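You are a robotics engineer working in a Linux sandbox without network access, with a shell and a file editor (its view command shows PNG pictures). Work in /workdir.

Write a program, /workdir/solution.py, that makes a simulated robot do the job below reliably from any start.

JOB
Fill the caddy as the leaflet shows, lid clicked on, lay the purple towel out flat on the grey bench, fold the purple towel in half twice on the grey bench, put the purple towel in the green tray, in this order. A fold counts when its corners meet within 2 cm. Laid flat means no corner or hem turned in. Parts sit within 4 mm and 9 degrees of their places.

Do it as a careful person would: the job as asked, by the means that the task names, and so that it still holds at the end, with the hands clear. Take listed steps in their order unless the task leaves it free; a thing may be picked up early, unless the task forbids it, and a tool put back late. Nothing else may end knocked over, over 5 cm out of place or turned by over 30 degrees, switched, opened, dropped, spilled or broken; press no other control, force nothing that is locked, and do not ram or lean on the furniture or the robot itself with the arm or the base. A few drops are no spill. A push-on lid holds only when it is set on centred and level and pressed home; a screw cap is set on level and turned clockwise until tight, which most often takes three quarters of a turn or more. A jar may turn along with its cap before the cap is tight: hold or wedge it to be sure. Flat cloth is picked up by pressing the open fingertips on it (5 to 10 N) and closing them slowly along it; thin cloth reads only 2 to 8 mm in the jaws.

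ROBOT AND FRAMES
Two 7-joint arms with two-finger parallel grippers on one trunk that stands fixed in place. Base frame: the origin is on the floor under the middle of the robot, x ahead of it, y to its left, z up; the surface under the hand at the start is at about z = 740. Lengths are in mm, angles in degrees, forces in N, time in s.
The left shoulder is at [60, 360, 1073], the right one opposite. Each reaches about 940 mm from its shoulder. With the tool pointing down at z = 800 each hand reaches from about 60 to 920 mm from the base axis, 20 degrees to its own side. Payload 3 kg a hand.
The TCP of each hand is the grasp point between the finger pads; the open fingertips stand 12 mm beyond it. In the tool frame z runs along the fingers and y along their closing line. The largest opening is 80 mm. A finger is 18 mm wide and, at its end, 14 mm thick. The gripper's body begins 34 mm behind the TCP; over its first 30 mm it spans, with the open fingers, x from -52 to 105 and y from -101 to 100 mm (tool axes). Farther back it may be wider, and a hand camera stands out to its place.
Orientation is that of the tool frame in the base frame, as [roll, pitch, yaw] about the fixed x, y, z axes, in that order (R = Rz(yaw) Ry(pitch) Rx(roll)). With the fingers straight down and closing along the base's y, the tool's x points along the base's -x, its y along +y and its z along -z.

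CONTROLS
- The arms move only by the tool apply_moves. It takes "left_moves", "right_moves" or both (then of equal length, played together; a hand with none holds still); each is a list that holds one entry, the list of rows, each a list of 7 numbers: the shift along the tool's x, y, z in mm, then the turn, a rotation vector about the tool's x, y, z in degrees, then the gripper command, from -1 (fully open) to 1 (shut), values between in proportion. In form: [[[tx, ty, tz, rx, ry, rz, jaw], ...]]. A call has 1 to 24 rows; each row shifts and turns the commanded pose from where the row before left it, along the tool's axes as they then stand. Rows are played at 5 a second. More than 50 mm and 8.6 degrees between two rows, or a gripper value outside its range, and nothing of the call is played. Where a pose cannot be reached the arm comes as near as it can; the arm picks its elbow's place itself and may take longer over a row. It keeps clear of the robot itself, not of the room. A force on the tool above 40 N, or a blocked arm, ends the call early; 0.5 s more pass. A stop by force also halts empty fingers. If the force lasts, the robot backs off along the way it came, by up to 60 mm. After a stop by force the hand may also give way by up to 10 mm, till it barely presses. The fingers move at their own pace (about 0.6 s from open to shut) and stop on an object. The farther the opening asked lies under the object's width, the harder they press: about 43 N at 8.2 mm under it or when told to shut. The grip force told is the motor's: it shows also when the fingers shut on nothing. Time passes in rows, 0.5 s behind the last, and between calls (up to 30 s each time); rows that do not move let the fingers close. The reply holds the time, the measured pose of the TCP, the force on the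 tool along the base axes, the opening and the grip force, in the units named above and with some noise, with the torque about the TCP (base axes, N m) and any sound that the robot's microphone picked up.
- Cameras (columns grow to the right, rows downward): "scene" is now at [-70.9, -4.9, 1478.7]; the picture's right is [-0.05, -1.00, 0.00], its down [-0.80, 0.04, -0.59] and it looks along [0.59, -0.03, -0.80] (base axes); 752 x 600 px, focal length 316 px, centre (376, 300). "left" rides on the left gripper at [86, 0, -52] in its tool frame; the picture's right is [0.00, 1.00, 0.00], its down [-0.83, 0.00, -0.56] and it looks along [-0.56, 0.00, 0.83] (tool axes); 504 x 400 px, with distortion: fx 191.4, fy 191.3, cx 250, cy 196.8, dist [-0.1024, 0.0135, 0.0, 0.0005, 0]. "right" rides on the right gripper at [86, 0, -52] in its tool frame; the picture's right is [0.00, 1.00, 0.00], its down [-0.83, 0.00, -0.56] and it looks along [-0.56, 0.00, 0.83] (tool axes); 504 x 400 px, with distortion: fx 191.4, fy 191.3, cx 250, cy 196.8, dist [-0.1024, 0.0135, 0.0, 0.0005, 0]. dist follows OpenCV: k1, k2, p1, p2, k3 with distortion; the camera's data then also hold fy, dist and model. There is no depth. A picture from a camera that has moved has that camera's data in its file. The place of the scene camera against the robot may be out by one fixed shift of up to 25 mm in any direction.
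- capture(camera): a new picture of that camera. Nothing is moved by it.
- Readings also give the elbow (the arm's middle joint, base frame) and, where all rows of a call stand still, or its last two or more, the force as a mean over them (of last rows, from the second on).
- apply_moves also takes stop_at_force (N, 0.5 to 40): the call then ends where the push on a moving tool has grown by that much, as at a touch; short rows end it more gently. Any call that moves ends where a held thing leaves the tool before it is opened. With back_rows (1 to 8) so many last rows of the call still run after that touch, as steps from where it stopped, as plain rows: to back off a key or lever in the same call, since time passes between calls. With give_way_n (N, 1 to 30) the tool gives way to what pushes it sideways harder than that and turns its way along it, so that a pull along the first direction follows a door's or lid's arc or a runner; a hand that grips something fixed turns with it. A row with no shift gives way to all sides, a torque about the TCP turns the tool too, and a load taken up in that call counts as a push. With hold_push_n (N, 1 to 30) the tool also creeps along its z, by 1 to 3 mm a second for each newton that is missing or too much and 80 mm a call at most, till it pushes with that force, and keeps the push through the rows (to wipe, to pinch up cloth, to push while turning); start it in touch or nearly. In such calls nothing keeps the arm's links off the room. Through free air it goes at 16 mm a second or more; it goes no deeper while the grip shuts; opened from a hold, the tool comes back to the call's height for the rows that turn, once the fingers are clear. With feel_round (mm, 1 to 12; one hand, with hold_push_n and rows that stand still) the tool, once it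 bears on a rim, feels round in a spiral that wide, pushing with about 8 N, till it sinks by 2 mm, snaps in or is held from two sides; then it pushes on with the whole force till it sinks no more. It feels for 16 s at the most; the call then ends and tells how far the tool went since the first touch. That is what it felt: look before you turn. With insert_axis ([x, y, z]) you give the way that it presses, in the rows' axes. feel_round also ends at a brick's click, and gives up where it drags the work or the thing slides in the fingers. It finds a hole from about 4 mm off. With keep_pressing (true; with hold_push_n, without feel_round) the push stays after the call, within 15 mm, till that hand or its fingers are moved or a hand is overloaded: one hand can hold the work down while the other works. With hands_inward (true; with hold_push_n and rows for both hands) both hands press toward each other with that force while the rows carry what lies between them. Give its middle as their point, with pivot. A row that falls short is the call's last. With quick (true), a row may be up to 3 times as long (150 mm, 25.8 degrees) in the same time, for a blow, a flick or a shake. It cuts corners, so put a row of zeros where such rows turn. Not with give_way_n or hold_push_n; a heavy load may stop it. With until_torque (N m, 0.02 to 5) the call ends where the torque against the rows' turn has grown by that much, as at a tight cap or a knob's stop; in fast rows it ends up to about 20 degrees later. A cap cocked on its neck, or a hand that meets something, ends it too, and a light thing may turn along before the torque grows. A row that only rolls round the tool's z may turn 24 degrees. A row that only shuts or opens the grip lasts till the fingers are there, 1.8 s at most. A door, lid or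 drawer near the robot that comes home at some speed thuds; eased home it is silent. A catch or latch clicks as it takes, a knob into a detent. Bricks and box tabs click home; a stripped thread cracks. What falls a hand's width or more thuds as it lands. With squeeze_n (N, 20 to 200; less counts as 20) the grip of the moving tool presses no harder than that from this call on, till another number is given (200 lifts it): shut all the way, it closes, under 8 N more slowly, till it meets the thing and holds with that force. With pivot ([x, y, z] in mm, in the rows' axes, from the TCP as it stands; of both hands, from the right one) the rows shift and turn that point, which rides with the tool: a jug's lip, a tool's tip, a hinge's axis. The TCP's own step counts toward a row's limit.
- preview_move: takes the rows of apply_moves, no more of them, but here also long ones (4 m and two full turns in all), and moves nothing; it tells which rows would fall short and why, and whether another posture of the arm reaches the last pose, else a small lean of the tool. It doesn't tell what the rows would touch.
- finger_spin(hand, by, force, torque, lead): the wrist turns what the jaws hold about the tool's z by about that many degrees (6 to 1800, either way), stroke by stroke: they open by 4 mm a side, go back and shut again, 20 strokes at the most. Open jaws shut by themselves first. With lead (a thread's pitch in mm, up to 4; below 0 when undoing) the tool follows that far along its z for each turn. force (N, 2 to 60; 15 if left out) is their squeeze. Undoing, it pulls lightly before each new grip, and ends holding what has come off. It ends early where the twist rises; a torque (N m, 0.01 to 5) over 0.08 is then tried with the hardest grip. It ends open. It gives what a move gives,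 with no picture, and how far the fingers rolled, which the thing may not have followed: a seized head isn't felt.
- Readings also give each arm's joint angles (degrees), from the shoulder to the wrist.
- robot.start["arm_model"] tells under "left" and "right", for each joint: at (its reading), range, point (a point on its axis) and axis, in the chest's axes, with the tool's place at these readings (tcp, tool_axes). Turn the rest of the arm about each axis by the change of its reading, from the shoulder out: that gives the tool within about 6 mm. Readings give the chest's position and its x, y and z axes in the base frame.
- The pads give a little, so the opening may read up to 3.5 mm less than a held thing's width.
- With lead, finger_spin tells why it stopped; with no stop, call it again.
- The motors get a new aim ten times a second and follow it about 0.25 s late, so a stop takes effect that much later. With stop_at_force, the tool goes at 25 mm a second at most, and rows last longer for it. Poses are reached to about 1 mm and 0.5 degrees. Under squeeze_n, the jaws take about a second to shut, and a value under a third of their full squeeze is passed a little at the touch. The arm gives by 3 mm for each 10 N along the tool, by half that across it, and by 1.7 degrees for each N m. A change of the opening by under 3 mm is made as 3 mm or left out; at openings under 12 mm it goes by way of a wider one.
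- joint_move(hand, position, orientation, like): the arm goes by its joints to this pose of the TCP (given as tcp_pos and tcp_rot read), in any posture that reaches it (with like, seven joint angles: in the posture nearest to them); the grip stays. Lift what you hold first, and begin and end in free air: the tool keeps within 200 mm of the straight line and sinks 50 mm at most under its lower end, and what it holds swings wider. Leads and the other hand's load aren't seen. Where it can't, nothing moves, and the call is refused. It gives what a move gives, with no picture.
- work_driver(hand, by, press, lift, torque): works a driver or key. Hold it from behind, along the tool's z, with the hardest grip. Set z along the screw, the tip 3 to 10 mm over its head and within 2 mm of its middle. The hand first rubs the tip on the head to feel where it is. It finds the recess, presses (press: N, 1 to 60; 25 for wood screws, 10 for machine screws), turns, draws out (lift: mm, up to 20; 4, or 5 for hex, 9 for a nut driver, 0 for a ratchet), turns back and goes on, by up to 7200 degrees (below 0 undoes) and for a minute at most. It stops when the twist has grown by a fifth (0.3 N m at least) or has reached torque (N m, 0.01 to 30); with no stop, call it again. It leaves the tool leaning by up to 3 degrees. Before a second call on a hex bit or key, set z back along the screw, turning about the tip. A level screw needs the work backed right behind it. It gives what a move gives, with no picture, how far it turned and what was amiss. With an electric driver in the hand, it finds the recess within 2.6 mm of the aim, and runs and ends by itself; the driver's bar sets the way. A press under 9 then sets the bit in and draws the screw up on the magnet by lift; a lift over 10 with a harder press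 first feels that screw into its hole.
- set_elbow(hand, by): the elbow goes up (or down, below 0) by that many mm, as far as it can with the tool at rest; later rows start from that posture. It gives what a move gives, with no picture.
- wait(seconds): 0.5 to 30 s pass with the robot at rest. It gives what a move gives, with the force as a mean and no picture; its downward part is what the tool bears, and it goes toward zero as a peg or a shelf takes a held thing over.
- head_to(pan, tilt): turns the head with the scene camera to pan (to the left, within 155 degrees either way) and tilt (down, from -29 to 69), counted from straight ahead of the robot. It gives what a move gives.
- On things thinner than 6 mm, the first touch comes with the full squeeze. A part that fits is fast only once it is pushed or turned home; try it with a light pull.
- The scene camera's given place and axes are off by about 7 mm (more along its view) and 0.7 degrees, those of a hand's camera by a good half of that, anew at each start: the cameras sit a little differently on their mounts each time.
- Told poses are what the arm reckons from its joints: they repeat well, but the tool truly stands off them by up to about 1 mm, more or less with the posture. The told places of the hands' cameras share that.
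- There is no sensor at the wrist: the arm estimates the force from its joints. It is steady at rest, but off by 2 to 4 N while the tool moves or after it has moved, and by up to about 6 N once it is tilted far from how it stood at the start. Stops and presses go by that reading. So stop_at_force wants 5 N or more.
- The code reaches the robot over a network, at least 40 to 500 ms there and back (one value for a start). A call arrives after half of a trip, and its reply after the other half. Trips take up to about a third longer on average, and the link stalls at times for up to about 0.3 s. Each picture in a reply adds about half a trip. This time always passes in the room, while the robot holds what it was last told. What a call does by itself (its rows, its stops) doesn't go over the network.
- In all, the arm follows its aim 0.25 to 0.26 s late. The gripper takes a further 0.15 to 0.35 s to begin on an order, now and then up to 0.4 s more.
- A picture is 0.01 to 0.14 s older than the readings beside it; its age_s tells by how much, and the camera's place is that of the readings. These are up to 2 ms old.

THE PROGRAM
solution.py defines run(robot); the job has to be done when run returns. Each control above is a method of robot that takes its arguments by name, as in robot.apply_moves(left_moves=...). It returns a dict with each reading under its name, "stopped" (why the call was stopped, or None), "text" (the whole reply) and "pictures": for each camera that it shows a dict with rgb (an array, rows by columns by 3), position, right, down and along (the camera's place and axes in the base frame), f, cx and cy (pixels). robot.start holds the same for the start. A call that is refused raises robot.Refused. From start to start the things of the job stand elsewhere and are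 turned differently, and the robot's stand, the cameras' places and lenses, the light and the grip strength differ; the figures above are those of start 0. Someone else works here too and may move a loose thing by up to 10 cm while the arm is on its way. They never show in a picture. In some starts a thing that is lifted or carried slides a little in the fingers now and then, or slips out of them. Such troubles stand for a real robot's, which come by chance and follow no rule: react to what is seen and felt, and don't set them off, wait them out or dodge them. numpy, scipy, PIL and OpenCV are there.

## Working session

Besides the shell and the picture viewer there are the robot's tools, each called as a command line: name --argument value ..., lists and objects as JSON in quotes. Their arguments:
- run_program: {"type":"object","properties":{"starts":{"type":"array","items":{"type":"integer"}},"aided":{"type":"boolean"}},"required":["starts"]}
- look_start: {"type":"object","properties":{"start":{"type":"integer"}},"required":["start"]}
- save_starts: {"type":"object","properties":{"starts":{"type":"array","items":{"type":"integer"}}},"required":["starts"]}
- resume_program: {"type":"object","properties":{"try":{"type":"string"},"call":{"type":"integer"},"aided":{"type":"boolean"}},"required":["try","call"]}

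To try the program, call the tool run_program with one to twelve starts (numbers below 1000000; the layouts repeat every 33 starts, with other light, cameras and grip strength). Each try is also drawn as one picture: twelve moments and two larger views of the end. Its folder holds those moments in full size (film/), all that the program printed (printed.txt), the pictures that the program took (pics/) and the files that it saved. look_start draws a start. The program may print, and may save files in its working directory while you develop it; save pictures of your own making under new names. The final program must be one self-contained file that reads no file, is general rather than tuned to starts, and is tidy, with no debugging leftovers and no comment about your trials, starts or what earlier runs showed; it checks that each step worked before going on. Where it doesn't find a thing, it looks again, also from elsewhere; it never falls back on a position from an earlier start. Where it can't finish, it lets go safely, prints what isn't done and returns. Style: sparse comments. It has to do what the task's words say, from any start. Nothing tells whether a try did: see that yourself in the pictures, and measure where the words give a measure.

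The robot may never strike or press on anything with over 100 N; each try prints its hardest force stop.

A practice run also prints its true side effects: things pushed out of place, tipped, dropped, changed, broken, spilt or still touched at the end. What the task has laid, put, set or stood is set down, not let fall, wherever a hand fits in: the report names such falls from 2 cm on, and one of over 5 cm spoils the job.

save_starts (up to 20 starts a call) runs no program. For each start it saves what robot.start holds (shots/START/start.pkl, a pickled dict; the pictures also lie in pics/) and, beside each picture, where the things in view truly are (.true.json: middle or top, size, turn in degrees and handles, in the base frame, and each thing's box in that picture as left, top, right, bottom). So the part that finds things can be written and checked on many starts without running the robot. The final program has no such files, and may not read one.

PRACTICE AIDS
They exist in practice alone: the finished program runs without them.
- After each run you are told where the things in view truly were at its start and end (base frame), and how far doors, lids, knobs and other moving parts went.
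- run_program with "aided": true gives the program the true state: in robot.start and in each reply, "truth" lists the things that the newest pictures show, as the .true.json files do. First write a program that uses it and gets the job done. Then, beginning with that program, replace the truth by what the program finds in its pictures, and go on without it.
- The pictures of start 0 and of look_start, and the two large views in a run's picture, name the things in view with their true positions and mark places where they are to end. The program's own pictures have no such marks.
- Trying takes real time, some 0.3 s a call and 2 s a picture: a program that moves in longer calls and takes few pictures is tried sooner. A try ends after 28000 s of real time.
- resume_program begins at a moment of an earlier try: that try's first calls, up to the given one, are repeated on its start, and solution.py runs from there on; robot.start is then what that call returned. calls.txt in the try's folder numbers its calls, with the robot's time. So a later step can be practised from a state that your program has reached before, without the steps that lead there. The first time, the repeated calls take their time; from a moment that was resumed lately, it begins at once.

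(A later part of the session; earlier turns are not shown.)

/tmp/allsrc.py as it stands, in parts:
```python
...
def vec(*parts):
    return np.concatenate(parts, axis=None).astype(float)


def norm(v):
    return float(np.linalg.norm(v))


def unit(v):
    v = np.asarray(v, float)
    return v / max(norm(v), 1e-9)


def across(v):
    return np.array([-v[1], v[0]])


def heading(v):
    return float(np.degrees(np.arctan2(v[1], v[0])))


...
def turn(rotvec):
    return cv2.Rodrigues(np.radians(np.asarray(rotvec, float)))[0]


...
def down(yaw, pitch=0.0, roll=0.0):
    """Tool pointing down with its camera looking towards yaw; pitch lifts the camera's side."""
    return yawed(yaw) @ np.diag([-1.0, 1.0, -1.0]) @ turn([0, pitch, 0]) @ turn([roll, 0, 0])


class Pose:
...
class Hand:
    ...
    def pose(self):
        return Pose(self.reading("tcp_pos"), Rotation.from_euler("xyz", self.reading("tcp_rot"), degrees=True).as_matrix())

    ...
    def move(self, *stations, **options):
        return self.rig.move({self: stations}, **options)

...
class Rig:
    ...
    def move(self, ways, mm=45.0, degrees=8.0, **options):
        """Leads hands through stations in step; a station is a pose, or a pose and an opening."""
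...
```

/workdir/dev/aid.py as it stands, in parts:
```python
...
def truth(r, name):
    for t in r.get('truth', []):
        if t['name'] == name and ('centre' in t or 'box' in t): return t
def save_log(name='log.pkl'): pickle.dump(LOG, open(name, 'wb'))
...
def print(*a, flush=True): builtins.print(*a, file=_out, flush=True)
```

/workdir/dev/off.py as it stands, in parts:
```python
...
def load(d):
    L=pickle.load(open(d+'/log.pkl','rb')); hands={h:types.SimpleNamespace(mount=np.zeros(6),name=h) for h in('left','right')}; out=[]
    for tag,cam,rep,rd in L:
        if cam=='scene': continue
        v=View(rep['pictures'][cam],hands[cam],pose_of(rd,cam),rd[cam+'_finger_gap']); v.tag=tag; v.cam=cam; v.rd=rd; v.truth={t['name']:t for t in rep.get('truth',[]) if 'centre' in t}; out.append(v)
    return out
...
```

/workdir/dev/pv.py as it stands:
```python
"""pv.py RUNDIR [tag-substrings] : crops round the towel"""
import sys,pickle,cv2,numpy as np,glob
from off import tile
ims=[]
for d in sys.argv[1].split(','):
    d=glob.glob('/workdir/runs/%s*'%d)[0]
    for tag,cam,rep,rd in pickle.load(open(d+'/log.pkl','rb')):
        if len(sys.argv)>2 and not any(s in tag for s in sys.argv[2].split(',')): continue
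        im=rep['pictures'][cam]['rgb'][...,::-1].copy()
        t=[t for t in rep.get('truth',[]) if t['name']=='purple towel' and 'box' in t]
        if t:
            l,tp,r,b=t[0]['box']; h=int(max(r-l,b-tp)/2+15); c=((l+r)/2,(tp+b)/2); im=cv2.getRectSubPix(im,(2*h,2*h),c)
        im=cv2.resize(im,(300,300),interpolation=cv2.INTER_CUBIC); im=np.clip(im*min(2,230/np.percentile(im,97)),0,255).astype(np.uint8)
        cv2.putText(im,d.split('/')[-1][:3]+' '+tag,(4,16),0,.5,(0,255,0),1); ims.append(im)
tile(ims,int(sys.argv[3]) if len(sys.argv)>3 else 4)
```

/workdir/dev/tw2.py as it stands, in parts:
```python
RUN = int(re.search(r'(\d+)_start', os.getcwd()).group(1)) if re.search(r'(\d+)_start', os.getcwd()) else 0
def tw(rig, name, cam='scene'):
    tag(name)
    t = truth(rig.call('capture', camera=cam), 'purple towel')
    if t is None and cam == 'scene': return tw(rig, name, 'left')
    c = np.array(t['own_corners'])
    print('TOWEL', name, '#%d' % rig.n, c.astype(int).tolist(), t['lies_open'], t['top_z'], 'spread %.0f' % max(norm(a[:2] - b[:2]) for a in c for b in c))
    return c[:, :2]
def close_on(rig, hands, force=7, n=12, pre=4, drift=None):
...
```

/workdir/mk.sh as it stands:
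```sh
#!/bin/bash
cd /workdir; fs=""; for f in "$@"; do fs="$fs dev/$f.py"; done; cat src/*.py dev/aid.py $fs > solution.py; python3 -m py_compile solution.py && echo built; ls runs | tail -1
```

View /workdir/pics/a.png

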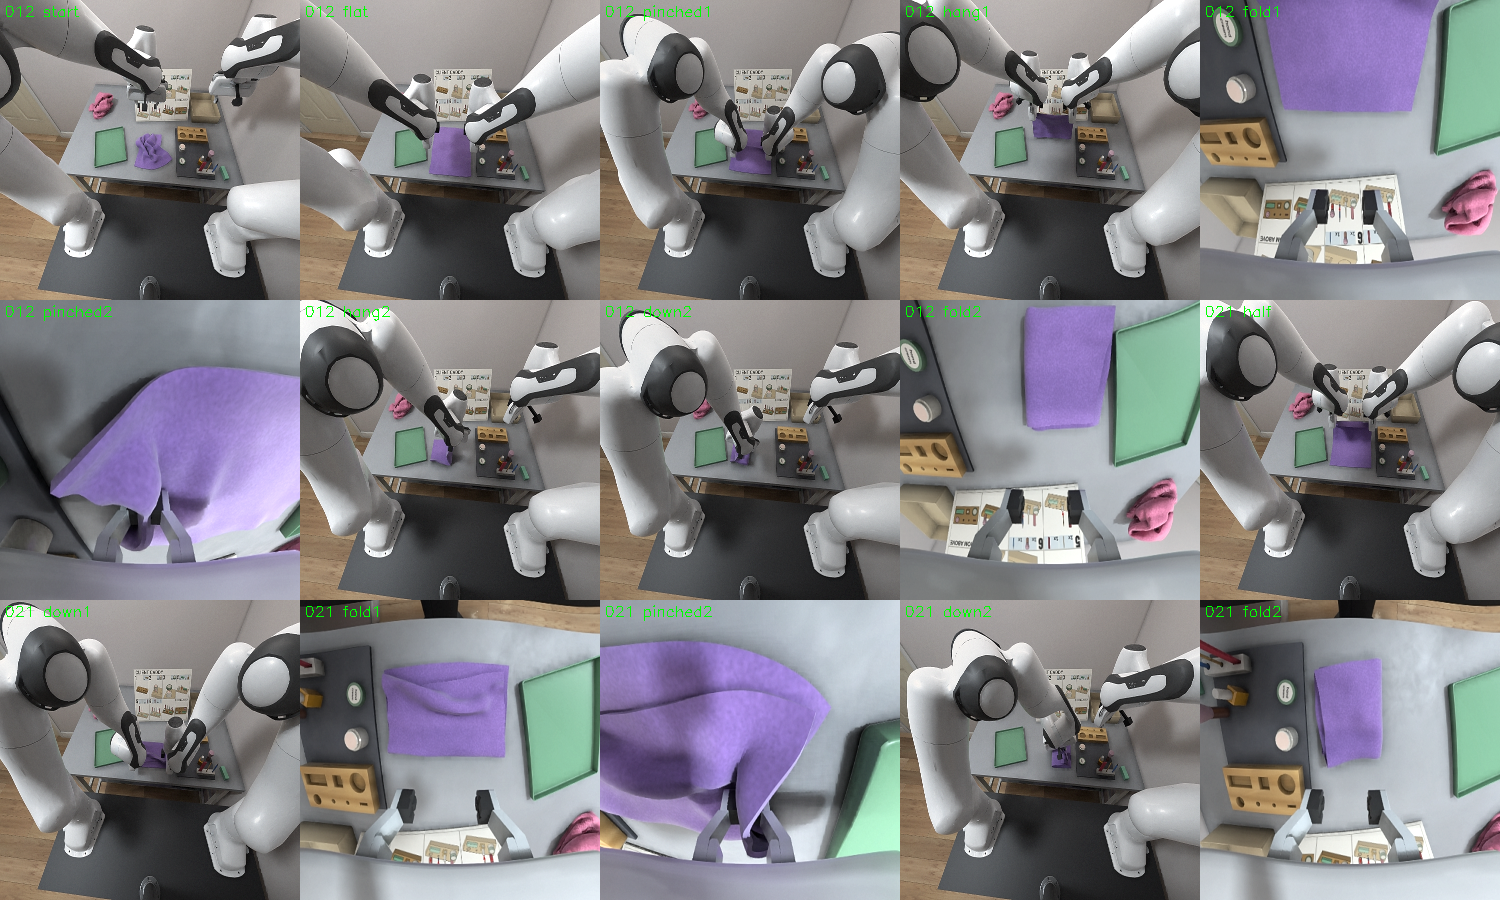

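```bash
cd /workdir; cat >> dev/tw2.py <<'E'
def offs(name, c, u, v):
    d = (c - c[2]) @ np.array([u, v]).T
    print('OFFS', name, np.round(d).astype(int).tolist(), 'spread %.0f' % max(norm(a - b) for a in c for b in c))
class End:
    def __init__(s, rig, c, moving, fixed, d=80, o=60, hand=None):
        s.rig, s.L, s.o = rig, hand or rig.left, o
        end, s.home = c[list(moving)].mean(0), c[list(fixed)].mean(0)
        s.v = v = unit(s.home - end); u = across(v); s.u = u = u * np.sign(u[0]); s.a = heading(u)
        edge = min(c[i] @ v for i in moving)
        s.p = u * (end @ u - d) + v * edge; s.len = (s.home - s.p) @ v
    def P(s, f, z, r=0, o=0, du=0):
        """r > 0: the hand leans towards the fixed end"""
        return (Pose(vec(s.p + f * s.v + du * s.u, z), turn(vec(across(s.v) * r, 0)) @ down(s.a)), o)
    def go(s, *pts, **kw): return s.L.move(*[s.P(*p) for p in pts], **kw)
    def pinch(s, r=-6, out=8, z=761):
        o = s.o
        s.go((o / 2 - out, 850, r, o), (o / 2 - out, z, r, o))
        close_on(s.rig, [s.L], force=8, n=17, drift={s.L: vec(s.v * o / 2, 0)})
    def done(s):
        s.L.move(Pose(vec(s.p + 130 * s.u + s.len / 2 * s.v, 930), down(0, 20)))
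        c = tw(s.rig, 'fold2', s.L.name); offs('fold2', c, s.u, s.v); return c
E
cat > dev/g1.py <<'E'
def run(robot):
    rig = Rig(robot); L, R = rig.left, rig.right; k = RUN - 26
    print('VAR', k)
    try:
        c = tw(rig, 'start', 'left')
        rig.move({R: [Pose([430, -340, 1040], down(0))]})
        if k == 0:
            E = End(rig, c, (0, 3), (1, 2)); E.pinch(); n = E.len
            E.go((52, 790), (87, 838, 30), (135, 858, 60), (190, 850, 60), mm=20); tw(rig, 'over')
            E.go((205, 830, 20), (n - 75, 815, -15), (n - 55, 790, -25), mm=15); tw(rig, 'down2')
            E.go((n - 55, 790, -25, 40), (n - 55, 790, -25, 40), (n - 50, 840, -10, 40), (n - 55, 900, 0, 40), mm=25)
            E.done()
        if k == 1:
            E = End(rig, c, (0, 3), (1, 2)); E.pinch(); n = E.len
            E.go((52, 790), (120, 900, 20), (n - 30, 1010, 65), (n + 10, 1000, 65), mm=30); tw(rig, 'hang')
            E.go((n, 975, 65), (n - 40, 945, 65), (n - 120, 865, 40), mm=20); tw(rig, 'half')
            E.go((n - 110, 850, 10), (n - 85, 825, -15), (n - 60, 790, -25), mm=20); tw(rig, 'down2')
            E.go((n - 60, 790, -25, 40), (n - 60, 790, -25, 40), (n - 55, 840, -10, 40), (n - 60, 900, 0, 40), mm=25)
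            E.done()
        if k == 2:
            E = End(rig, c, (1, 2), (0, 3)); E.pinch(); n = E.len
            E.go((52, 790), (100, 900), (90, 1010), (-10, 1010), mm=30); tw(rig, 'hang')
            E.go((0, 985), (40, 955), (130, 865), mm=20); tw(rig, 'half')
            E.go((110, 855), (70, 830), (35, 800), mm=20); tw(rig, 'down2')
            E.go((35, 800, 0, 50), (35, 800, 0, 50), (35, 900, 0, 50), mm=25)
            E.done()
    finally:
        save_log()
E
./mk.sh tw2 g1
```

```text
built
025_start211
```

resume_program --try "runs/012_start211" --call 20 --aided true

```text
start 211: the program ran to its end; ended at 84 s after 11 calls; force stops 0; side effects: none; picture: runs/026_start211/film.png
truly, at the start (base frame, mm): hand cream jar middle [453.0, -173.0, 765.0], turned -90.0 degrees; nail oil bottle middle [373.0, -287.0, 781.0], turned 59.0 degrees; sanding block middle [327.0, -433.0, 752.0], turned -169.0 degrees; nail file middle [316.0, -275.0, 805.0], turned -90.0 degrees; cuticle stick middle [317.0, -312.0, 805.0], turned -90.0 degrees; dotting pen middle [318.0, -352.0, 806.0], turned -90.0 degrees; dusting brush middle [400.0, -344.0, 787.0], turned 45.0 degrees; cream jar lid middle [373.0, -170.0, 754.0], turned -9.0 degrees; purple towel middle [444.0, 48.0, 754.0], its own corners [[460.0, 60.0, 743.0], [557.0, -28.0, 746.0], [390.0, -109.0, 743.0], [325.0, 146.0, 743.0]], 48% lying open; grey bench top [648.0, 52.0, 740.0], turned -90.0 degrees; green tray top [441.0, 337.0, 744.0], turned -73.0 degrees; wooden caddy middle [558.0, -253.0, 762.0], turned -90.0 degrees; caddy work board middle [453.0, -253.0, 755.0], turned -90.0 degrees; caddy leaflet middle [769.0, -17.0, 873.0], turned -84.0 degrees;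 green tray middle [441.0, 337.0, 749.0], turned -73.0 degrees; laundry bin middle [805.0, -369.0, 770.0], turned -88.0 degrees
truly, at the end (base frame, mm): hand cream jar middle [453.0, -173.0, 765.0], turned -90.0 degrees; nail oil bottle middle [373.0, -287.0, 781.0], turned 59.0 degrees; sanding block middle [327.0, -433.0, 752.0], turned -169.0 degrees; nail file middle [316.0, -275.0, 805.0], turned -90.0 degrees; cuticle stick middle [317.0, -312.0, 805.0], turned -90.0 degrees; dotting pen middle [318.0, -352.0, 806.0], turned -90.0 degrees; dusting brush middle [400.0, -344.0, 787.0], turned 45.0 degrees; cream jar lid middle [373.0, -170.0, 754.0], turned -9.0 degrees; purple towel middle [414.0, -39.0, 754.0], its own corners [[487.0, -123.0, 744.0], [500.0, -91.0, 748.0], [487.0, -93.0, 743.0], [481.0, -102.0, 760.0]], 28% lying open; grey bench top [648.0, 52.0, 740.0], turned -90.0 degrees; green tray top [441.0, 337.0, 744.0], turned -73.0 degrees; caddy leaflet middle [769.0, -17.0, 873.0], turned -84.0 degrees; caddy work board middle [453.0, -253.0, 755.0], turned -90.0 degrees; wooden caddy middle [558.0, -253.0, 762.0], turned -90.0 degrees; green tray middle [441.0, 337.0, 749.0], turned -73.0 degrees
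```

resume_program --try "runs/012_start211" --call 20 --aided true

```text
start 211: the program ran to its end; ended at 87 s after 13 calls; force stops 1, the hardest at 42 N; side effects: none; picture: runs/027_start211/film.png
truly, at the start (base frame, mm): hand cream jar middle [453.0, -173.0, 765.0], turned -90.0 degrees; nail oil bottle middle [373.0, -287.0, 781.0], turned 59.0 degrees; sanding block middle [327.0, -433.0, 752.0], turned -169.0 degrees; nail file middle [316.0, -275.0, 805.0], turned -90.0 degrees; cuticle stick middle [317.0, -312.0, 805.0], turned -90.0 degrees; dotting pen middle [318.0, -352.0, 806.0], turned -90.0 degrees; dusting brush middle [400.0, -344.0, 787.0], turned 45.0 degrees; cream jar lid middle [373.0, -170.0, 754.0], turned -9.0 degrees; purple towel middle [444.0, 48.0, 754.0], its own corners [[460.0, 60.0, 743.0], [557.0, -28.0, 746.0], [390.0, -109.0, 743.0], [325.0, 146.0, 743.0]], 48% lying open; grey bench top [648.0, 52.0, 740.0], turned -90.0 degrees; green tray top [441.0, 337.0, 744.0], turned -73.0 degrees; wooden caddy middle [558.0, -253.0, 762.0], turned -90.0 degrees; caddy work board middle [453.0, -253.0, 755.0], turned -90.0 degrees; caddy leaflet middle [769.0, -17.0, 873.0], turned -84.0 degrees; green tray middle [441.0, 337.0, 749.0], turned -73.0 degrees; laundry bin middle [805.0, -369.0, 770.0], turned -88.0 degrees
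truly, at the end (base frame, mm): hand cream jar middle [453.0, -173.0, 765.0], turned -90.0 degrees; nail oil bottle middle [373.0, -287.0, 781.0], turned 59.0 degrees; sanding block middle [327.0, -433.0, 752.0], turned -169.0 degrees; nail file middle [316.0, -275.0, 805.0], turned -90.0 degrees; cuticle stick middle [317.0, -312.0, 805.0], turned -90.0 degrees; dotting pen middle [318.0, -352.0, 806.0], turned -90.0 degrees; dusting brush middle [400.0, -344.0, 787.0], turned 45.0 degrees; cream jar lid middle [373.0, -170.0, 754.0], turned -9.0 degrees; purple towel middle [415.0, -46.0, 752.0], its own corners [[499.0, -101.0, 755.0], [518.0, -97.0, 749.0], [507.0, -100.0, 743.0], [499.0, -56.0, 761.0]], 28% lying open; grey bench top [648.0, 52.0, 740.0], turned -90.0 degrees; green tray top [441.0, 337.0, 744.0], turned -73.0 degrees; caddy leaflet middle [769.0, -17.0, 873.0], turned -84.0 degrees; caddy work board middle [453.0, -253.0, 755.0], turned -90.0 degrees; wooden caddy middle [558.0, -253.0, 762.0], turned -90.0 degrees; green tray middle [441.0, 337.0, 749.0], turned -73.0 degrees
```

resume_program --try "runs/012_start211" --call 20 --aided true

```text
start 211: the program ran to its end; ended at 87 s after 13 calls; force stops 0; side effects: none; picture: runs/028_start211/film.png
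truly, at the start (base frame, mm): hand cream jar middle [453.0, -173.0, 765.0], turned -90.0 degrees; nail oil bottle middle [373.0, -287.0, 781.0], turned 59.0 degrees; sanding block middle [327.0, -433.0, 752.0], turned -169.0 degrees; nail file middle [316.0, -275.0, 805.0], turned -90.0 degrees; cuticle stick middle [317.0, -312.0, 805.0], turned -90.0 degrees; dotting pen middle [318.0, -352.0, 806.0], turned -90.0 degrees; dusting brush middle [400.0, -344.0, 787.0], turned 45.0 degrees; cream jar lid middle [373.0, -170.0, 754.0], turned -9.0 degrees; purple towel middle [444.0, 48.0, 754.0], its own corners [[460.0, 60.0, 743.0], [557.0, -28.0, 746.0], [390.0, -109.0, 743.0], [325.0, 146.0, 743.0]], 48% lying open; grey bench top [648.0, 52.0, 740.0], turned -90.0 degrees; green tray top [441.0, 337.0, 744.0], turned -73.0 degrees; wooden caddy middle [558.0, -253.0, 762.0], turned -90.0 degrees; caddy work board middle [453.0, -253.0, 755.0], turned -90.0 degrees; caddy leaflet middle [769.0, -17.0, 873.0], turned -84.0 degrees; green tray middle [441.0, 337.0, 749.0], turned -73.0 degrees; laundry bin middle [805.0, -369.0, 770.0], turned -88.0 degrees
truly, at the end (base frame, mm): hand cream jar middle [453.0, -173.0, 765.0], turned -90.0 degrees; nail oil bottle middle [373.0, -287.0, 781.0], turned 59.0 degrees; sanding block middle [327.0, -433.0, 752.0], turned -169.0 degrees; nail file middle [316.0, -275.0, 805.0], turned -90.0 degrees; cuticle stick middle [317.0, -312.0, 805.0], turned -90.0 degrees; dotting pen middle [318.0, -352.0, 806.0], turned -90.0 degrees; dusting brush middle [400.0, -344.0, 787.0], turned 45.0 degrees; cream jar lid middle [373.0, -170.0, 754.0], turned -9.0 degrees; purple towel middle [419.0, -49.0, 757.0], its own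 corners [[500.0, -114.0, 743.0], [485.0, -100.0, 750.0], [472.0, -90.0, 755.0], [447.0, -126.0, 747.0]], 27% lying open; grey bench top [648.0, 52.0, 740.0], turned -90.0 degrees; green tray top [441.0, 337.0, 744.0], turned -73.0 degrees; caddy leaflet middle [769.0, -17.0, 873.0], turned -84.0 degrees; caddy work board middle [453.0, -253.0, 755.0], turned -90.0 degrees; wooden caddy middle [558.0, -253.0, 762.0], turned -90.0 degrees; green tray middle [441.0, 337.0, 749.0], turned -73.0 degrees
```

```bash
cd /workdir; for r in 026 027 028; do grep -hE 'TOWEL|STOP|VAR|!|OFFS' runs/${r}_*/out.txt | cut -c1-200; done; cd dev; python3 pv.py 026,027,028 hang,half,over,down,fold 4
```

```text
VAR 0
TOWEL start #1 [[497, 176, 750], [496, -98, 749], [483, -100, 745], [490, 175, 743]] 0.5 777.0 spread 276
TOWEL over #6 [[490, -13, 842], [498, -91, 749], [485, -93, 744], [482, 4, 833]] 0.25 858.0 spread 97
TOWEL down2 #8 [[486, -19, 777], [499, -91, 749], [487, -93, 744], [475, -19, 767]] 0.24 801.0 spread 76
TOWEL fold2 #11 [[487, -123, 744], [500, -91, 748], [487, -93, 743], [481, -102, 760]] 0.28 802.0 spread 35
OFFS fold2 [[0, 30], [13, -2], [0, 0], [-6, 9]] spread 35
VAR 1
TOWEL start #1 [[497, 176, 750], [496, -98, 749], [483, -100, 745], [490, 175, 743]] 0.5 777.0 spread 276
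   ! left hand out of reach, approached as far as the arm can: row 11 (row 11: the arm would meet the other arm; short by 14.0 mm and 4.0 degrees)
TOWEL hang #6 [[493, -16, 963], [503, -34, 747], [490, -35, 743], [484, 5, 956]] 0.14 978.0 spread 43
TOWEL half #8 [[491, 72, 788], [503, -35, 749], [491, -37, 744], [479, 68, 765]] 0.29 807.0 spread 109
#9 half apply  t=81.0 STOP | l p[407.8, 11.9, 776.0] f[0, 0, 6] gap 7.5 gf 25 q[-21, 58, 66, 134, 78, -19, -60] e392 real 79
   ! stopped in row 10 (left hand): the force on the tool passed its limit at 42 N (the readings are from after the stop)
TOWEL down2 #10 [[486, 34, 771], [516, -70, 749], [505, -74, 743], [477, 34, 766]] 0.28 791.0 spread 112
TOWEL fold2 #13 [[499, -101, 755], [518, -97, 749], [507, -100, 743], [499, -56, 761]] 0.28 777.0 spread 45
OFFS fold2 [[-8, 1], [11, -3], [0, 0], [-9, -44]] spread 45
VAR 2
TOWEL start #1 [[497, 176, 750], [496, -98, 749], [483, -100, 745], [490, 175, 743]] 0.5 777.0 spread 276
TOWEL hang #6 [[463, -70, 765], [470, -143, 987], [467, -138, 980], [448, -117, 751]] 0.11 1027.0 spread 73
TOWEL half #8 [[482, -85, 743], [478, -2, 846], [466, -2, 837], [447, -126, 748]] 0.29 882.0 spread 128
TOWEL down2 #10 [[500, -114, 743], [467, -103, 777], [465, -94, 768], [447, -126, 748]] 0.26 814.0 spread 54
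TOWEL fold2 #13 [[500, -114, 743], [485, -100, 750], [472, -90, 755], [447, -126, 747]] 0.27 785.0 spread 54
OFFS fold2 [[28, -24], [13, -10], [0, 0], [-24, -36]] spread 54
```

View /workdir/pics/a.png

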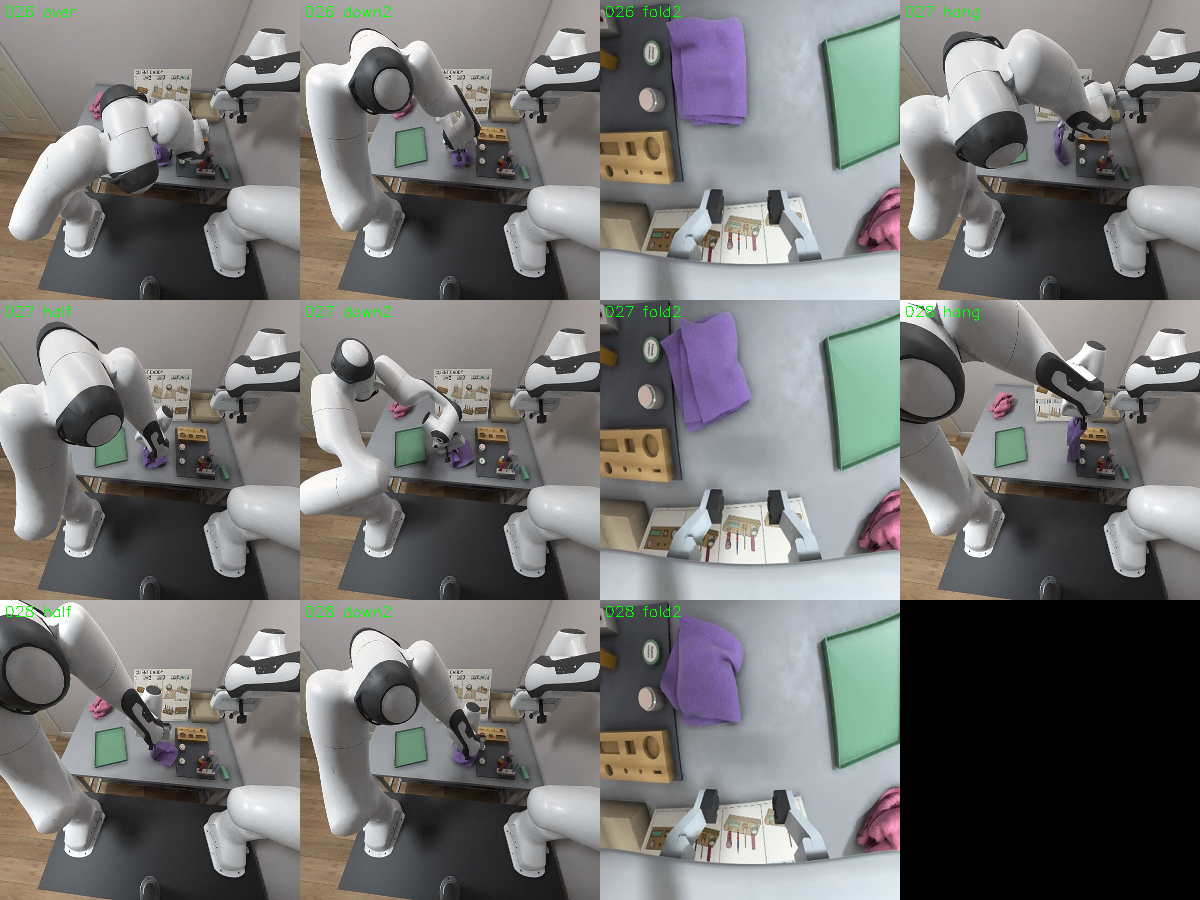

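```bash
cd /workdir; ls -d runs/00[5-9]* runs/01[0-7]* | tr '\n' ' '; echo; for d in runs/008* runs/009*; do grep -hE 'TOWEL|VAR' $d/printed.txt $d/out.txt 2>/dev/null | cut -c1-170; done; awk '/^def run/{f=1} f' $(ls -d runs/009*|head -1)/solution.py | tail -42; echo; awk '/^def run\(robot/{f=1} f' runs/023*/solution.py | tail -25; grep -hE 'TOWEL|VAR' runs/02[34]*/out.txt
```

```text
runs/005_start13 runs/006_start13 runs/007_start13 runs/008_start13 runs/009_start13 runs/010_start13 runs/011_start0 runs/011_start2 runs/011_start3 runs/011_start4 runs/012_start112 runs/012_start145 runs/012_start178 runs/012_start211 runs/012_start244 runs/012_start277 runs/012_start46 runs/012_start79 runs/013_start46 runs/014_start112 runs/014_start145 runs/014_start178 runs/014_start211 runs/014_start244 runs/014_start277 runs/014_start46 runs/014_start79 runs/015_start211 runs/016_start15 runs/017_start0 runs/017_start12 runs/017_start29 runs/017_start4 
#1   TOWEL start ([[605, 176, 744], [596, -101, 745], [285, -107, 743], [274, 161, 743]], 0.97, 756.0)
#7   TOWEL pinched ([[592, 167, 742], [589, -94, 742], [295, -109, 743], [295, 167, 743]], 0.89, 758.0)
#11   TOWEL mid ([[445, 139, 837], [453, -92, 856], [295, -109, 743], [295, 167, 743]], 0.53, 872.0)
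#14   TOWEL down ([[337, 136, 751], [342, -94, 751], [292, -107, 743], [291, 167, 743]], 0.46, 773.0)
#18   TOWEL open ([[350, 136, 750], [352, -92, 753], [295, -106, 743], [304, 167, 743]], 0.45, 781.0)
#21   TOWEL off ([[254, 154, 743], [274, -109, 759], [291, -107, 743], [286, 165, 743]], 0.52, 759.0)
#1   TOWEL start ([[605, 176, 744], [596, -101, 745], [285, -107, 743], [274, 161, 743]], 0.97, 756.0)
#5   TOWEL pinched ([[594, 162, 742], [588, -94, 743], [290, -110, 743], [290, 166, 743]], 0.92, 759.0)
#7   TOWEL down ([[353, 154, 753], [354, -100, 754], [288, -110, 743], [293, 164, 744]], 0.5, 769.0)
#11   TOWEL off ([[272, 147, 748], [285, -115, 757], [288, -111, 743], [290, 166, 743]], 0.52, 760.0)
#15   TOWEL pinched ([[296, 164, 760], [287, -99, 757], [290, -95, 743], [309, 177, 743]], 0.48, 771.0)
#18   TOWEL mid ([[285, 19, 865], [287, -99, 757], [290, -95, 743], [296, 180, 744]], 0.4, 867.0)
#21   TOWEL down ([[293, -70, 786], [286, -99, 753], [290, -95, 743], [269, 129, 759]], 0.35, 788.0)
#24   TOWEL off ([[299, -98, 755], [286, -99, 752], [290, -95, 743], [270, 129, 759]], 0.35, 773.0)
def run(robot):
    b = Bot(robot)
    c = b.tw('start')[:, :2]
    u = unit(c[0]+c[1]-c[2]-c[3]); v = np.array([-u[1], u[0]])
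    pr, pl = c[1]-24*u+18*v, c[0]-24*u-18*v
    Rr, Rl = down(-85), down(-90)
    b.path('above', {R_: [([*pr, 900], Rr, 40), ([*pr, 759], Rr)], L: [([*pl, 900], Rl, 40), ([*pl, 759], Rl)]})
    b.pinch([R_, L], force=6)
    c = b.tw('pinched')[:, :2]
    qr, ql = c[2]+48*u+18*v, c[3]+48*u-18*v
    if min(b.last['left_finger_gap'], b.last['right_finger_gap']) < 1: return
    way = [(0.08, 790), (.3, 850), (.55, 875), (.8, 830), (1, 785), (1, 769)]
    Rr2 = down(-75)
    b.path('fold', {R_: [([*(pr+(qr-pr)*f), z], Rr if f < .5 else Rr2) for f, z in way], L: [([*(pl+(ql-pl)*f), z], Rl) for f, z in way]}, step=25)
    b.tw('down'); b.snap('right'); b.snap('left')
    b.path('off', {R_: [([*qr, 770], Rr2, 24), ([*(qr-20*u), 776], Rr2), ([*(qr-45*u), 780], Rr2), ([*(qr-50*u), 820], Rr2), ([450, -200, 900], down(0))], 
                   L: [([*ql, 770], Rl, 24), ([*(ql-20*u), 776], Rl), ([*(ql-45*u), 780], Rl), ([*(ql-50*u), 820], Rl), ([400, 100, 950], down(0))]}, step=30)
    c = b.tw('off')[:, :2]; b.snap('left')
    near_l = (c[0]+c[3])/2; near_r = (c[1]+c[2])/2
    p = near_l + 76*u - 27*v
    R2 = down(np.degrees(np.arctan2(u[1], u[0])))
    b.path('above2', {L: [([*p, 850], R2, 46), ([*p, 763], R2)]})
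    b.pinch([L], force=8)
    c = b.tw('pinched')[:, :2]; b.snap('left')
    q = (c[1]+c[2])/2 + 76*u + 55*v
    way = [(0.08, 790), (.3, 840), (.55, 860), (.8, 825), (1, 790), (1, 777)]
    b.path('fold', {L: [([*(p+(q-p)*f), z], R2) for f, z in way[:3]]}, step=25)
    b.tw('mid'); b.snap('left')
    b.path('fold', {L: [([*(p+(q-p)*f), z], R2) for f, z in way[3:]]}, step=25)
    b.tw('down'); b.snap('left')
    b.path('off', {L: [([*q, 778], R2, 30), ([*(q-20*v), 784], R2), ([*(q-45*v), 790], R2), ([*(q-50*v), 830], R2), ([400, 0, 900], R2)]}, step=30)
    b.tw('off'); b.snap('left')
    b.save()

def run(robot):
    rig = Rig(robot); L, R = rig.left, rig.right
    k = RUN - 23; slack, zr, sweep = [(14, 770, 45), (14, 785, 45)][k]
    print('VAR', slack, zr, sweep)
    try:
        go = pair(rig, (L.pose.p[1] + R.pose.p[1]) / 2)
        L.opening = R.opening = 0
        go((320, 860), (335, 920), mm=20)
        c = tw(rig, 'half'); x = c[:2, 0].mean() - 52
        go((380, 885, 0, slack), (x - 15, 805, 0, slack), (x, zr, 0, slack), mm=20)
        tw(rig, 'down1')
        go((x, zr, 24, slack), (x, zr, 24, slack), (x + 20, zr + 6, 24, slack), (x + sweep, zr + 10, 24, slack), (x + sweep + 5, 830, 24, slack), (x, 920, 24), mm=25)
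        R.move(Pose([430, c[1][1] - 150, 1000], down(45)))
        L.move(Pose([x + 30, c.mean(0)[1], 930], down(0, 20)))
        c = tw(rig, 'fold1', 'left')
        end_carry(rig, c, (0, 3), (1, 2), 20 - slack / 2, -80)
    finally:
        save_log()
VAR 14 770 45
TOWEL half #2 [[523, 179, 744], [524, -96, 745], [335, -95, 906], [322, 175, 896]] 0.62 919.0 spread 338
TOWEL down1 #4 [[523, 175, 744], [525, -96, 745], [472, -96, 756], [457, 163, 754]] 0.51 769.0 spread 276
TOWEL fold1 #8 [[523, 177, 744], [520, -98, 745], [462, -104, 756], [447, 169, 755]] 0.5 766.0 spread 288
TOWEL pinched2 #11 [[499, 174, 746], [520, -98, 745], [462, -104, 756], [436, 159, 769]] 0.45 774.0 spread 280
TOWEL down2 #13 [[484, 20, 790], [521, -97, 745], [473, -110, 758], [419, -43, 801]] 0.22 813.0 spread 130
TOWEL fold2 #16 [[497, 16, 775], [521, -97, 745], [473, -109, 753], [449, -123, 755]] 0.26 792.0 spread 147
VAR 14 785 45
TOWEL half #2 [[523, 179, 744], [524, -96, 745], [335, -95, 906], [322, 175, 896]] 0.62 919.0 spread 338
TOWEL down1 #4 [[523, 179, 744], [524, -96, 745], [472, -96, 771], [460, 162, 760]] 0.49 784.0 spread 280
TOWEL fold1 #8 [[523, 179, 744], [524, -96, 745], [462, -105, 757], [436, 167, 755]] 0.5 766.0 spread 290
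TOWEL pinched2 #11 [[502, 177, 744], [523, -97, 745], [464, -106, 758], [428, 157, 766]] 0.45 778.0 spread 286
TOWEL down2 #13 [[490, 26, 789], [524, -96, 745], [471, -110, 760], [447, -18, 813]] 0.23 814.0 spread 137
TOWEL fold2 #16 [[504, 15, 773], [524, -96, 745], [470, -109, 751], [449, -125, 755]] 0.25 792.0 spread 150
```

```bash
cd /workdir; cat > dev/g1.py <<'E'
def run(robot):
    rig = Rig(robot); L, R = rig.left, rig.right; k = RUN - 29
    zr, dx, roll, o = [(790, 42, 0, 60), (805, 44, 0, 60), (790, 42, 25, 60)][k]
    print('VAR', zr, dx, roll, o, L.pose.p, R.pose.p)
    try:
        L.opening = R.opening = 0
        c = tw(rig, 'start'); x = c[:2, 0].mean() + dx; mid = c[:2, 1].mean()
        def go(*pts, **kw):
            rig.move({h: [(Pose([x, mid + s * 119 - shift * (1.2 if s > 0 else 0.8), z], turn([0, r, 0]) @ down(-90 * s)), o) for x, z, r, o, shift in pts] for h, s in ((R, -1), (L, 1))}, **kw)
        go((490, 872, 0, 0, 3), (430, 840, roll / 2, 0, 8), (x, zr, roll, 0, 10), mm=20)
        tw(rig, 'down1', 'left')
        go((x, zr, roll, o, 10), (x, zr, roll, o, 10), (x, zr, roll, o, 10), (x, 850, roll, o, 10), (x, 920, 0, o, 10), mm=25)
        R.move(Pose([430, -340, 1040], down(0)))
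        L.move(Pose([x + 90, mid, 930], down(0, 20)))
        c = tw(rig, 'fold1', 'left')
        E = End(rig, c, (0, 3), (1, 2), -80); E.pinch(); n = E.len
        E.go((52, 790), (87, 835), (n / 2, 850, -10), (n - 75, 825, -20), (n - 50, 790, -25), mm=20)
        E.go((n - 50, 790, -25, 40), (n - 50, 790, -25, 40), (n - 45, 840, -10, 40), (n - 50, 900, 0, 40), mm=25)
        E.p = E.p - 60 * E.u; E.done()
    finally:
        save_log()
E
./mk.sh tw2 g1
```

```text
built
028_start211
```

resume_program --try "runs/020_start211" --call 18 --aided true

```text
start 211: the program ran to its end; ended at 88 s after 13 calls; force stops 0; side effects: none; picture: runs/029_start211/film.png
truly, at the start (base frame, mm): hand cream jar middle [453.0, -173.0, 765.0], turned -90.0 degrees; nail oil bottle middle [373.0, -287.0, 781.0], turned 59.0 degrees; sanding block middle [327.0, -433.0, 752.0], turned -169.0 degrees; nail file middle [316.0, -275.0, 805.0], turned -90.0 degrees; cuticle stick middle [317.0, -312.0, 805.0], turned -90.0 degrees; dotting pen middle [318.0, -352.0, 806.0], turned -90.0 degrees; dusting brush middle [400.0, -344.0, 787.0], turned 45.0 degrees; cream jar lid middle [373.0, -170.0, 754.0], turned -9.0 degrees; purple towel middle [444.0, 48.0, 754.0], its own corners [[460.0, 60.0, 743.0], [557.0, -28.0, 746.0], [390.0, -109.0, 743.0], [325.0, 146.0, 743.0]], 48% lying open; grey bench top [648.0, 52.0, 740.0], turned -90.0 degrees; green tray top [441.0, 337.0, 744.0], turned -73.0 degrees; wooden caddy middle [558.0, -253.0, 762.0], turned -90.0 degrees; caddy work board middle [453.0, -253.0, 755.0], turned -90.0 degrees; caddy leaflet middle [769.0, -17.0, 873.0], turned -84.0 degrees; green tray middle [441.0, 337.0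, 749.0], turned -73.0 degrees; laundry bin middle [805.0, -369.0, 770.0], turned -88.0 degrees
truly, at the end (base frame, mm): hand cream jar middle [453.0, -173.0, 765.0], turned -90.0 degrees; nail oil bottle middle [373.0, -287.0, 781.0], turned 59.0 degrees; sanding block middle [327.0, -433.0, 752.0], turned -169.0 degrees; nail file middle [316.0, -275.0, 805.0], turned -90.0 degrees; cuticle stick middle [317.0, -312.0, 805.0], turned -90.0 degrees; dotting pen middle [318.0, -352.0, 806.0], turned -90.0 degrees; dusting brush middle [400.0, -344.0, 787.0], turned 45.0 degrees; cream jar lid middle [373.0, -170.0, 754.0], turned -9.0 degrees; purple towel middle [403.0, -40.0, 753.0], its own corners [[325.0, -99.0, 762.0], [325.0, -98.0, 743.0], [329.0, -104.0, 745.0], [320.0, -111.0, 755.0]], 27% lying open; grey bench top [648.0, 52.0, 740.0], turned -90.0 degrees; green tray top [441.0, 337.0, 744.0], turned -73.0 degrees; caddy leaflet middle [769.0, -17.0, 873.0], turned -84.0 degrees; caddy work board middle [453.0, -253.0, 755.0], turned -90.0 degrees; wooden caddy middle [558.0, -253.0, 762.0], turned -90.0 degrees; green tray middle [441.0, 337.0, 749.0], turned -73.0 degrees
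```

resume_program --try "runs/020_start211" --call 18 --aided true

```text
start 211: the program ran to its end; ended at 92 s after 13 calls; force stops 0; side effects: none; picture: runs/030_start211/film.png
truly, at the start (base frame, mm): hand cream jar middle [453.0, -173.0, 765.0], turned -90.0 degrees; nail oil bottle middle [373.0, -287.0, 781.0], turned 59.0 degrees; sanding block middle [327.0, -433.0, 752.0], turned -169.0 degrees; nail file middle [316.0, -275.0, 805.0], turned -90.0 degrees; cuticle stick middle [317.0, -312.0, 805.0], turned -90.0 degrees; dotting pen middle [318.0, -352.0, 806.0], turned -90.0 degrees; dusting brush middle [400.0, -344.0, 787.0], turned 45.0 degrees; cream jar lid middle [373.0, -170.0, 754.0], turned -9.0 degrees; purple towel middle [444.0, 48.0, 754.0], its own corners [[460.0, 60.0, 743.0], [557.0, -28.0, 746.0], [390.0, -109.0, 743.0], [325.0, 146.0, 743.0]], 48% lying open; grey bench top [648.0, 52.0, 740.0], turned -90.0 degrees; green tray top [441.0, 337.0, 744.0], turned -73.0 degrees; wooden caddy middle [558.0, -253.0, 762.0], turned -90.0 degrees; caddy work board middle [453.0, -253.0, 755.0], turned -90.0 degrees; caddy leaflet middle [769.0, -17.0, 873.0], turned -84.0 degrees; green tray middle [441.0, 337.0, 749.0], turned -73.0 degrees; laundry bin middle [805.0, -369.0, 770.0], turned -88.0 degrees
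truly, at the end (base frame, mm): hand cream jar middle [453.0, -173.0, 765.0], turned -90.0 degrees; nail oil bottle middle [373.0, -287.0, 781.0], turned 59.0 degrees; sanding block middle [327.0, -433.0, 752.0], turned -169.0 degrees; nail file middle [316.0, -275.0, 805.0], turned -90.0 degrees; cuticle stick middle [317.0, -312.0, 805.0], turned -90.0 degrees; dotting pen middle [318.0, -352.0, 806.0], turned -90.0 degrees; dusting brush middle [400.0, -344.0, 787.0], turned 45.0 degrees; cream jar lid middle [373.0, -170.0, 754.0], turned -9.0 degrees; purple towel middle [400.0, -34.0, 755.0], its own corners [[319.0, -86.0, 761.0], [329.0, -90.0, 743.0], [317.0, -87.0, 745.0], [330.0, -111.0, 753.0]], 26% lying open; grey bench top [648.0, 52.0, 740.0], turned -90.0 degrees; green tray top [441.0, 337.0, 744.0], turned -73.0 degrees; caddy leaflet middle [769.0, -17.0, 873.0], turned -84.0 degrees; caddy work board middle [453.0, -253.0, 755.0], turned -90.0 degrees; wooden caddy middle [558.0, -253.0, 762.0], turned -90.0 degrees; green tray middle [441.0, 337.0, 749.0], turned -73.0 degrees
```

resume_program --try "runs/020_start211" --call 18 --aided true

```text
start 211: the program ran to its end; ended at 89 s after 13 calls; force stops 0; side effects: none; picture: runs/031_start211/film.png
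truly, at the start (base frame, mm): hand cream jar middle [453.0, -173.0, 765.0], turned -90.0 degrees; nail oil bottle middle [373.0, -287.0, 781.0], turned 59.0 degrees; sanding block middle [327.0, -433.0, 752.0], turned -169.0 degrees; nail file middle [316.0, -275.0, 805.0], turned -90.0 degrees; cuticle stick middle [317.0, -312.0, 805.0], turned -90.0 degrees; dotting pen middle [318.0, -352.0, 806.0], turned -90.0 degrees; dusting brush middle [400.0, -344.0, 787.0], turned 45.0 degrees; cream jar lid middle [373.0, -170.0, 754.0], turned -9.0 degrees; purple towel middle [444.0, 48.0, 754.0], its own corners [[460.0, 60.0, 743.0], [557.0, -28.0, 746.0], [390.0, -109.0, 743.0], [325.0, 146.0, 743.0]], 48% lying open; grey bench top [648.0, 52.0, 740.0], turned -90.0 degrees; green tray top [441.0, 337.0, 744.0], turned -73.0 degrees; wooden caddy middle [558.0, -253.0, 762.0], turned -90.0 degrees; caddy work board middle [453.0, -253.0, 755.0], turned -90.0 degrees; caddy leaflet middle [769.0, -17.0, 873.0], turned -84.0 degrees; green tray middle [441.0, 337.0, 749.0], turned -73.0 degrees; laundry bin middle [805.0, -369.0, 770.0], turned -88.0 degrees
truly, at the end (base frame, mm): hand cream jar middle [453.0, -173.0, 765.0], turned -90.0 degrees; nail oil bottle middle [373.0, -287.0, 781.0], turned 59.0 degrees; sanding block middle [327.0, -433.0, 752.0], turned -169.0 degrees; nail file middle [316.0, -275.0, 805.0], turned -90.0 degrees; cuticle stick middle [317.0, -312.0, 805.0], turned -90.0 degrees; dotting pen middle [318.0, -352.0, 806.0], turned -90.0 degrees; dusting brush middle [400.0, -344.0, 787.0], turned 45.0 degrees; cream jar lid middle [373.0, -170.0, 754.0], turned -9.0 degrees; purple towel middle [400.0, -38.0, 753.0], its own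 corners [[326.0, -96.0, 763.0], [327.0, -99.0, 743.0], [316.0, -102.0, 746.0], [316.0, -109.0, 755.0]], 27% lying open; grey bench top [648.0, 52.0, 740.0], turned -90.0 degrees; green tray top [441.0, 337.0, 744.0], turned -73.0 degrees; caddy work board middle [453.0, -253.0, 755.0], turned -90.0 degrees; caddy leaflet middle [769.0, -17.0, 873.0], turned -84.0 degrees; wooden caddy middle [558.0, -253.0, 762.0], turned -90.0 degrees; green tray middle [441.0, 337.0, 749.0], turned -73.0 degrees
```

```bash
cd /workdir; cat > res.sh <<'E'
#!/bin/bash
cd /workdir; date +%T; for r in ${1//,/ }; do grep -hE 'TOWEL|STOP|VAR|!|OFFS|>>' runs/${r}_*/out.txt | cut -c1-200; done; cd dev; python3 pv.py "$@"
E
chmod +x res.sh; ./res.sh 029,030,031 down,fold 3
```

```text
21:56:47
VAR 790 42 0 60 [529.2 156.3 879.9] [529.  -79.  880.5]
TOWEL start #1 [[328, 177, 743], [332, -98, 744], [529, -95, 865], [518, 176, 853]] 0.64 879.0 spread 338
TOWEL down1 #3 [[328, 178, 743], [327, -98, 744], [372, -104, 775], [361, 167, 763]] 0.5 788.0 spread 285
TOWEL fold1 #7 [[328, 178, 743], [326, -98, 743], [336, -104, 747], [334, 170, 749]] 0.51 765.0 spread 282
TOWEL fold2 #13 [[325, -99, 762], [325, -98, 743], [329, -104, 745], [320, -111, 755]] 0.27 773.0 spread 14
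OFFS fold2 [[-4, -5], [-4, -6], [0, 0], [-9, 7]] spread 14
VAR 805 44 0 60 [529.2 156.3 879.9] [529.  -79.  880.5]
TOWEL start #1 [[328, 177, 743], [332, -98, 744], [529, -95, 865], [518, 176, 853]] 0.64 879.0 spread 338
TOWEL down1 #3 [[328, 177, 743], [331, -98, 744], [374, -104, 790], [363, 167, 778]] 0.48 803.0 spread 285
TOWEL fold1 #7 [[328, 178, 743], [329, -98, 743], [331, -99, 749], [339, 170, 749]] 0.48 768.0 spread 277
TOWEL fold2 #13 [[319, -86, 761], [329, -90, 743], [317, -87, 745], [330, -111, 753]] 0.26 779.0 spread 27
OFFS fold2 [[2, -1], [12, 3], [0, 0], [13, 24]] spread 27
VAR 790 42 25 60 [529.2 156.3 879.9] [529.  -79.  880.5]
TOWEL start #1 [[328, 177, 743], [332, -98, 744], [529, -95, 865], [518, 176, 853]] 0.64 879.0 spread 338
TOWEL down1 #3 [[328, 178, 743], [329, -98, 744], [366, -104, 778], [350, 168, 774]] 0.48 790.0 spread 285
TOWEL fold1 #7 [[328, 178, 743], [328, -99, 743], [320, -100, 746], [319, 168, 748]] 0.49 761.0 spread 278
TOWEL fold2 #13 [[326, -96, 763], [327, -99, 743], [316, -102, 746], [316, -109, 755]] 0.27 783.0 spread 16
OFFS fold2 [[10, -6], [11, -3], [0, 0], [0, 7]] spread 16
```

View /workdir/pics/a.png

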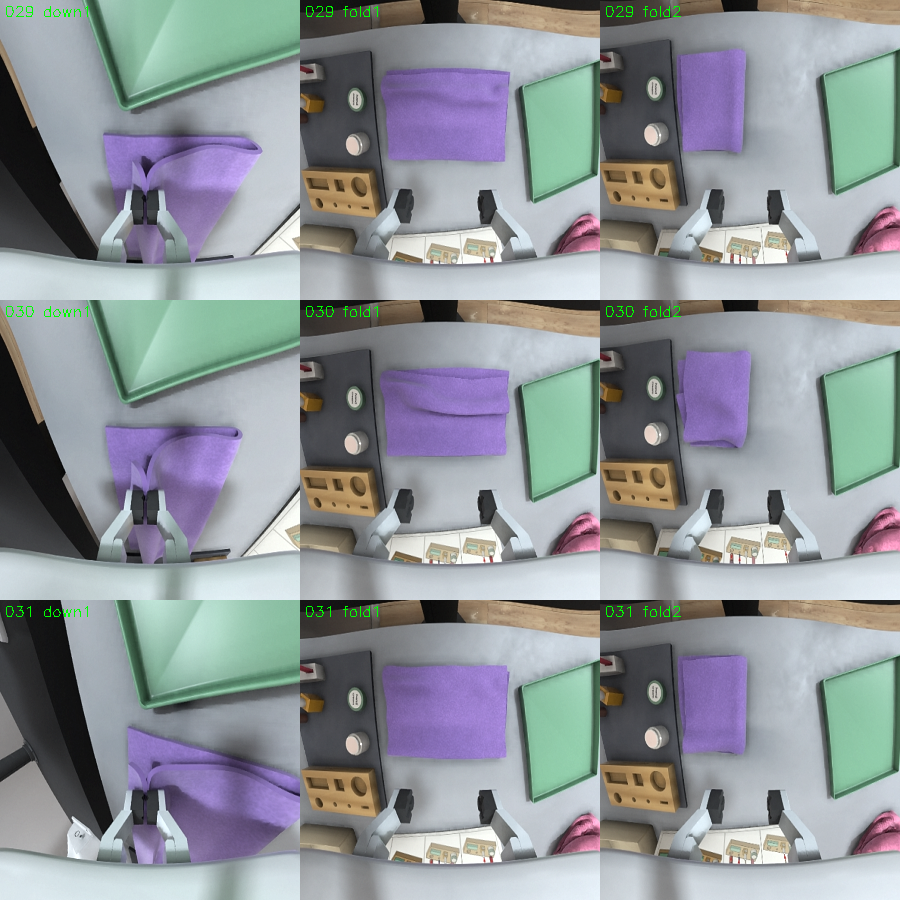

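```bash
cd /workdir; ls runs | tail -2; cat runs/031_start211/calls.txt | tail -4 | cut -c1-150; python3 - <<'E'
import pickle,numpy as np
T=pickle.load(open('/workdir/truth.pkl','rb'))
print(type(T), list(T[0].keys()) if isinstance(T[0],dict) else T[0][:2])
for s in range(33):
    t=T[s]; tr=t['green tray']; b=t['wooden caddy']['centre']; lf=t.get('caddy leaflet')
    c=np.array(tr['centre'][:2]); a=np.radians(tr['yaw']); R=np.array([[np.cos(a),-np.sin(a)],[np.sin(a),np.cos(a)]])
    k=c+np.array([[1,1],[1,-1],[-1,-1],[-1,1]])*[105,125]@R.T
    print(s,(c-[0,b[1]+305]).round(),tr['yaw'],'near y',round(k[:,1].min()-b[1]-305),'x',k[:,0].min().round(),k[:,0].max().round(),'| leaf',lf and (lf['centre'][0],lf['centre'][1]-b[1]-305,lf['yaw']), end=' ;; ' if s%2==0 else '\n')
E
```

```text
030_start211
031_start211
28 83.7 s apply_moves
29 86.5 s apply_moves
30 88.3 s apply_moves
31 88.7 s capture
<class 'dict'> ['hand cream jar', 'nail oil bottle', 'sanding block', 'nail file', 'cuticle stick', 'dotting pen', 'dusting brush', 'cream jar lid', 'purple towel', 'grey bench_top', 'green tray_top', 'caddy leaflet', 'wooden caddy', 'caddy work board', 'green tray', 'pink t-shirt']
0 [496. 346.] -81.0 near y 223 x 356.0 636.0 | leaf (783.0, -18.0, -87.0) ;; 1 [421. 321.] -103.0 near y 191 x 276.0 566.0 | leaf (795.0, -37.0, -105.0)
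2 [485. 345.] -112.0 near y 201 x 330.0 640.0 | leaf (792.0, -26.0, -79.0) ;; 3 [424. 274.] -107.0 near y 137 x 274.0 574.0 | leaf (749.0, 53.0, -98.0)
4 [474. 298.] -80.0 near y 173 x 333.0 615.0 | leaf (802.0, -108.0, -94.0) ;; 5 [420. 291.] -85.0 near y 176 x 286.0 554.0 | leaf (792.0, 51.0, -97.0)
6 [423. 265.] -112.0 near y 121 x 268.0 578.0 | leaf (787.0, 18.0, -100.0) ;; 7 [437. 329.] -121.0 near y 175 x 276.0 598.0 | leaf (748.0, 62.0, -93.0)
8 [471. 317.] -93.0 near y 206 x 341.0 601.0 | leaf (786.0, -84.0, -100.0) ;; 9 [400. 290.] -95.0 near y 175 x 266.0 534.0 | leaf (787.0, 2.0, -82.0)
10 [469. 328.] -99.0 near y 205 x 329.0 609.0 | leaf (796.0, -79.0, -106.0) ;; 11 [521. 265.] -101.0 near y 138 x 378.0 664.0 | leaf (840.0, -59.0, -100.0)
12 [477. 339.] -110.0 near y 198 x 324.0 630.0 | leaf (809.0, -75.0, -74.0) ;; 13 [441. 285.] -73.0 near y 148 x 291.0 591.0 | leaf (769.0, -69.0, -84.0)
14 [488. 272.] -72.0 near y 134 x 337.0 639.0 | leaf (819.0, -101.0, -86.0) ;; 15 [445. 299.] -89.0 near y 192 x 318.0 572.0 | leaf (750.0, -84.0, -88.0)Traceback (most recent call last):
  File "<stdin>", line 5, in <module>
KeyError: 'green tray'
```

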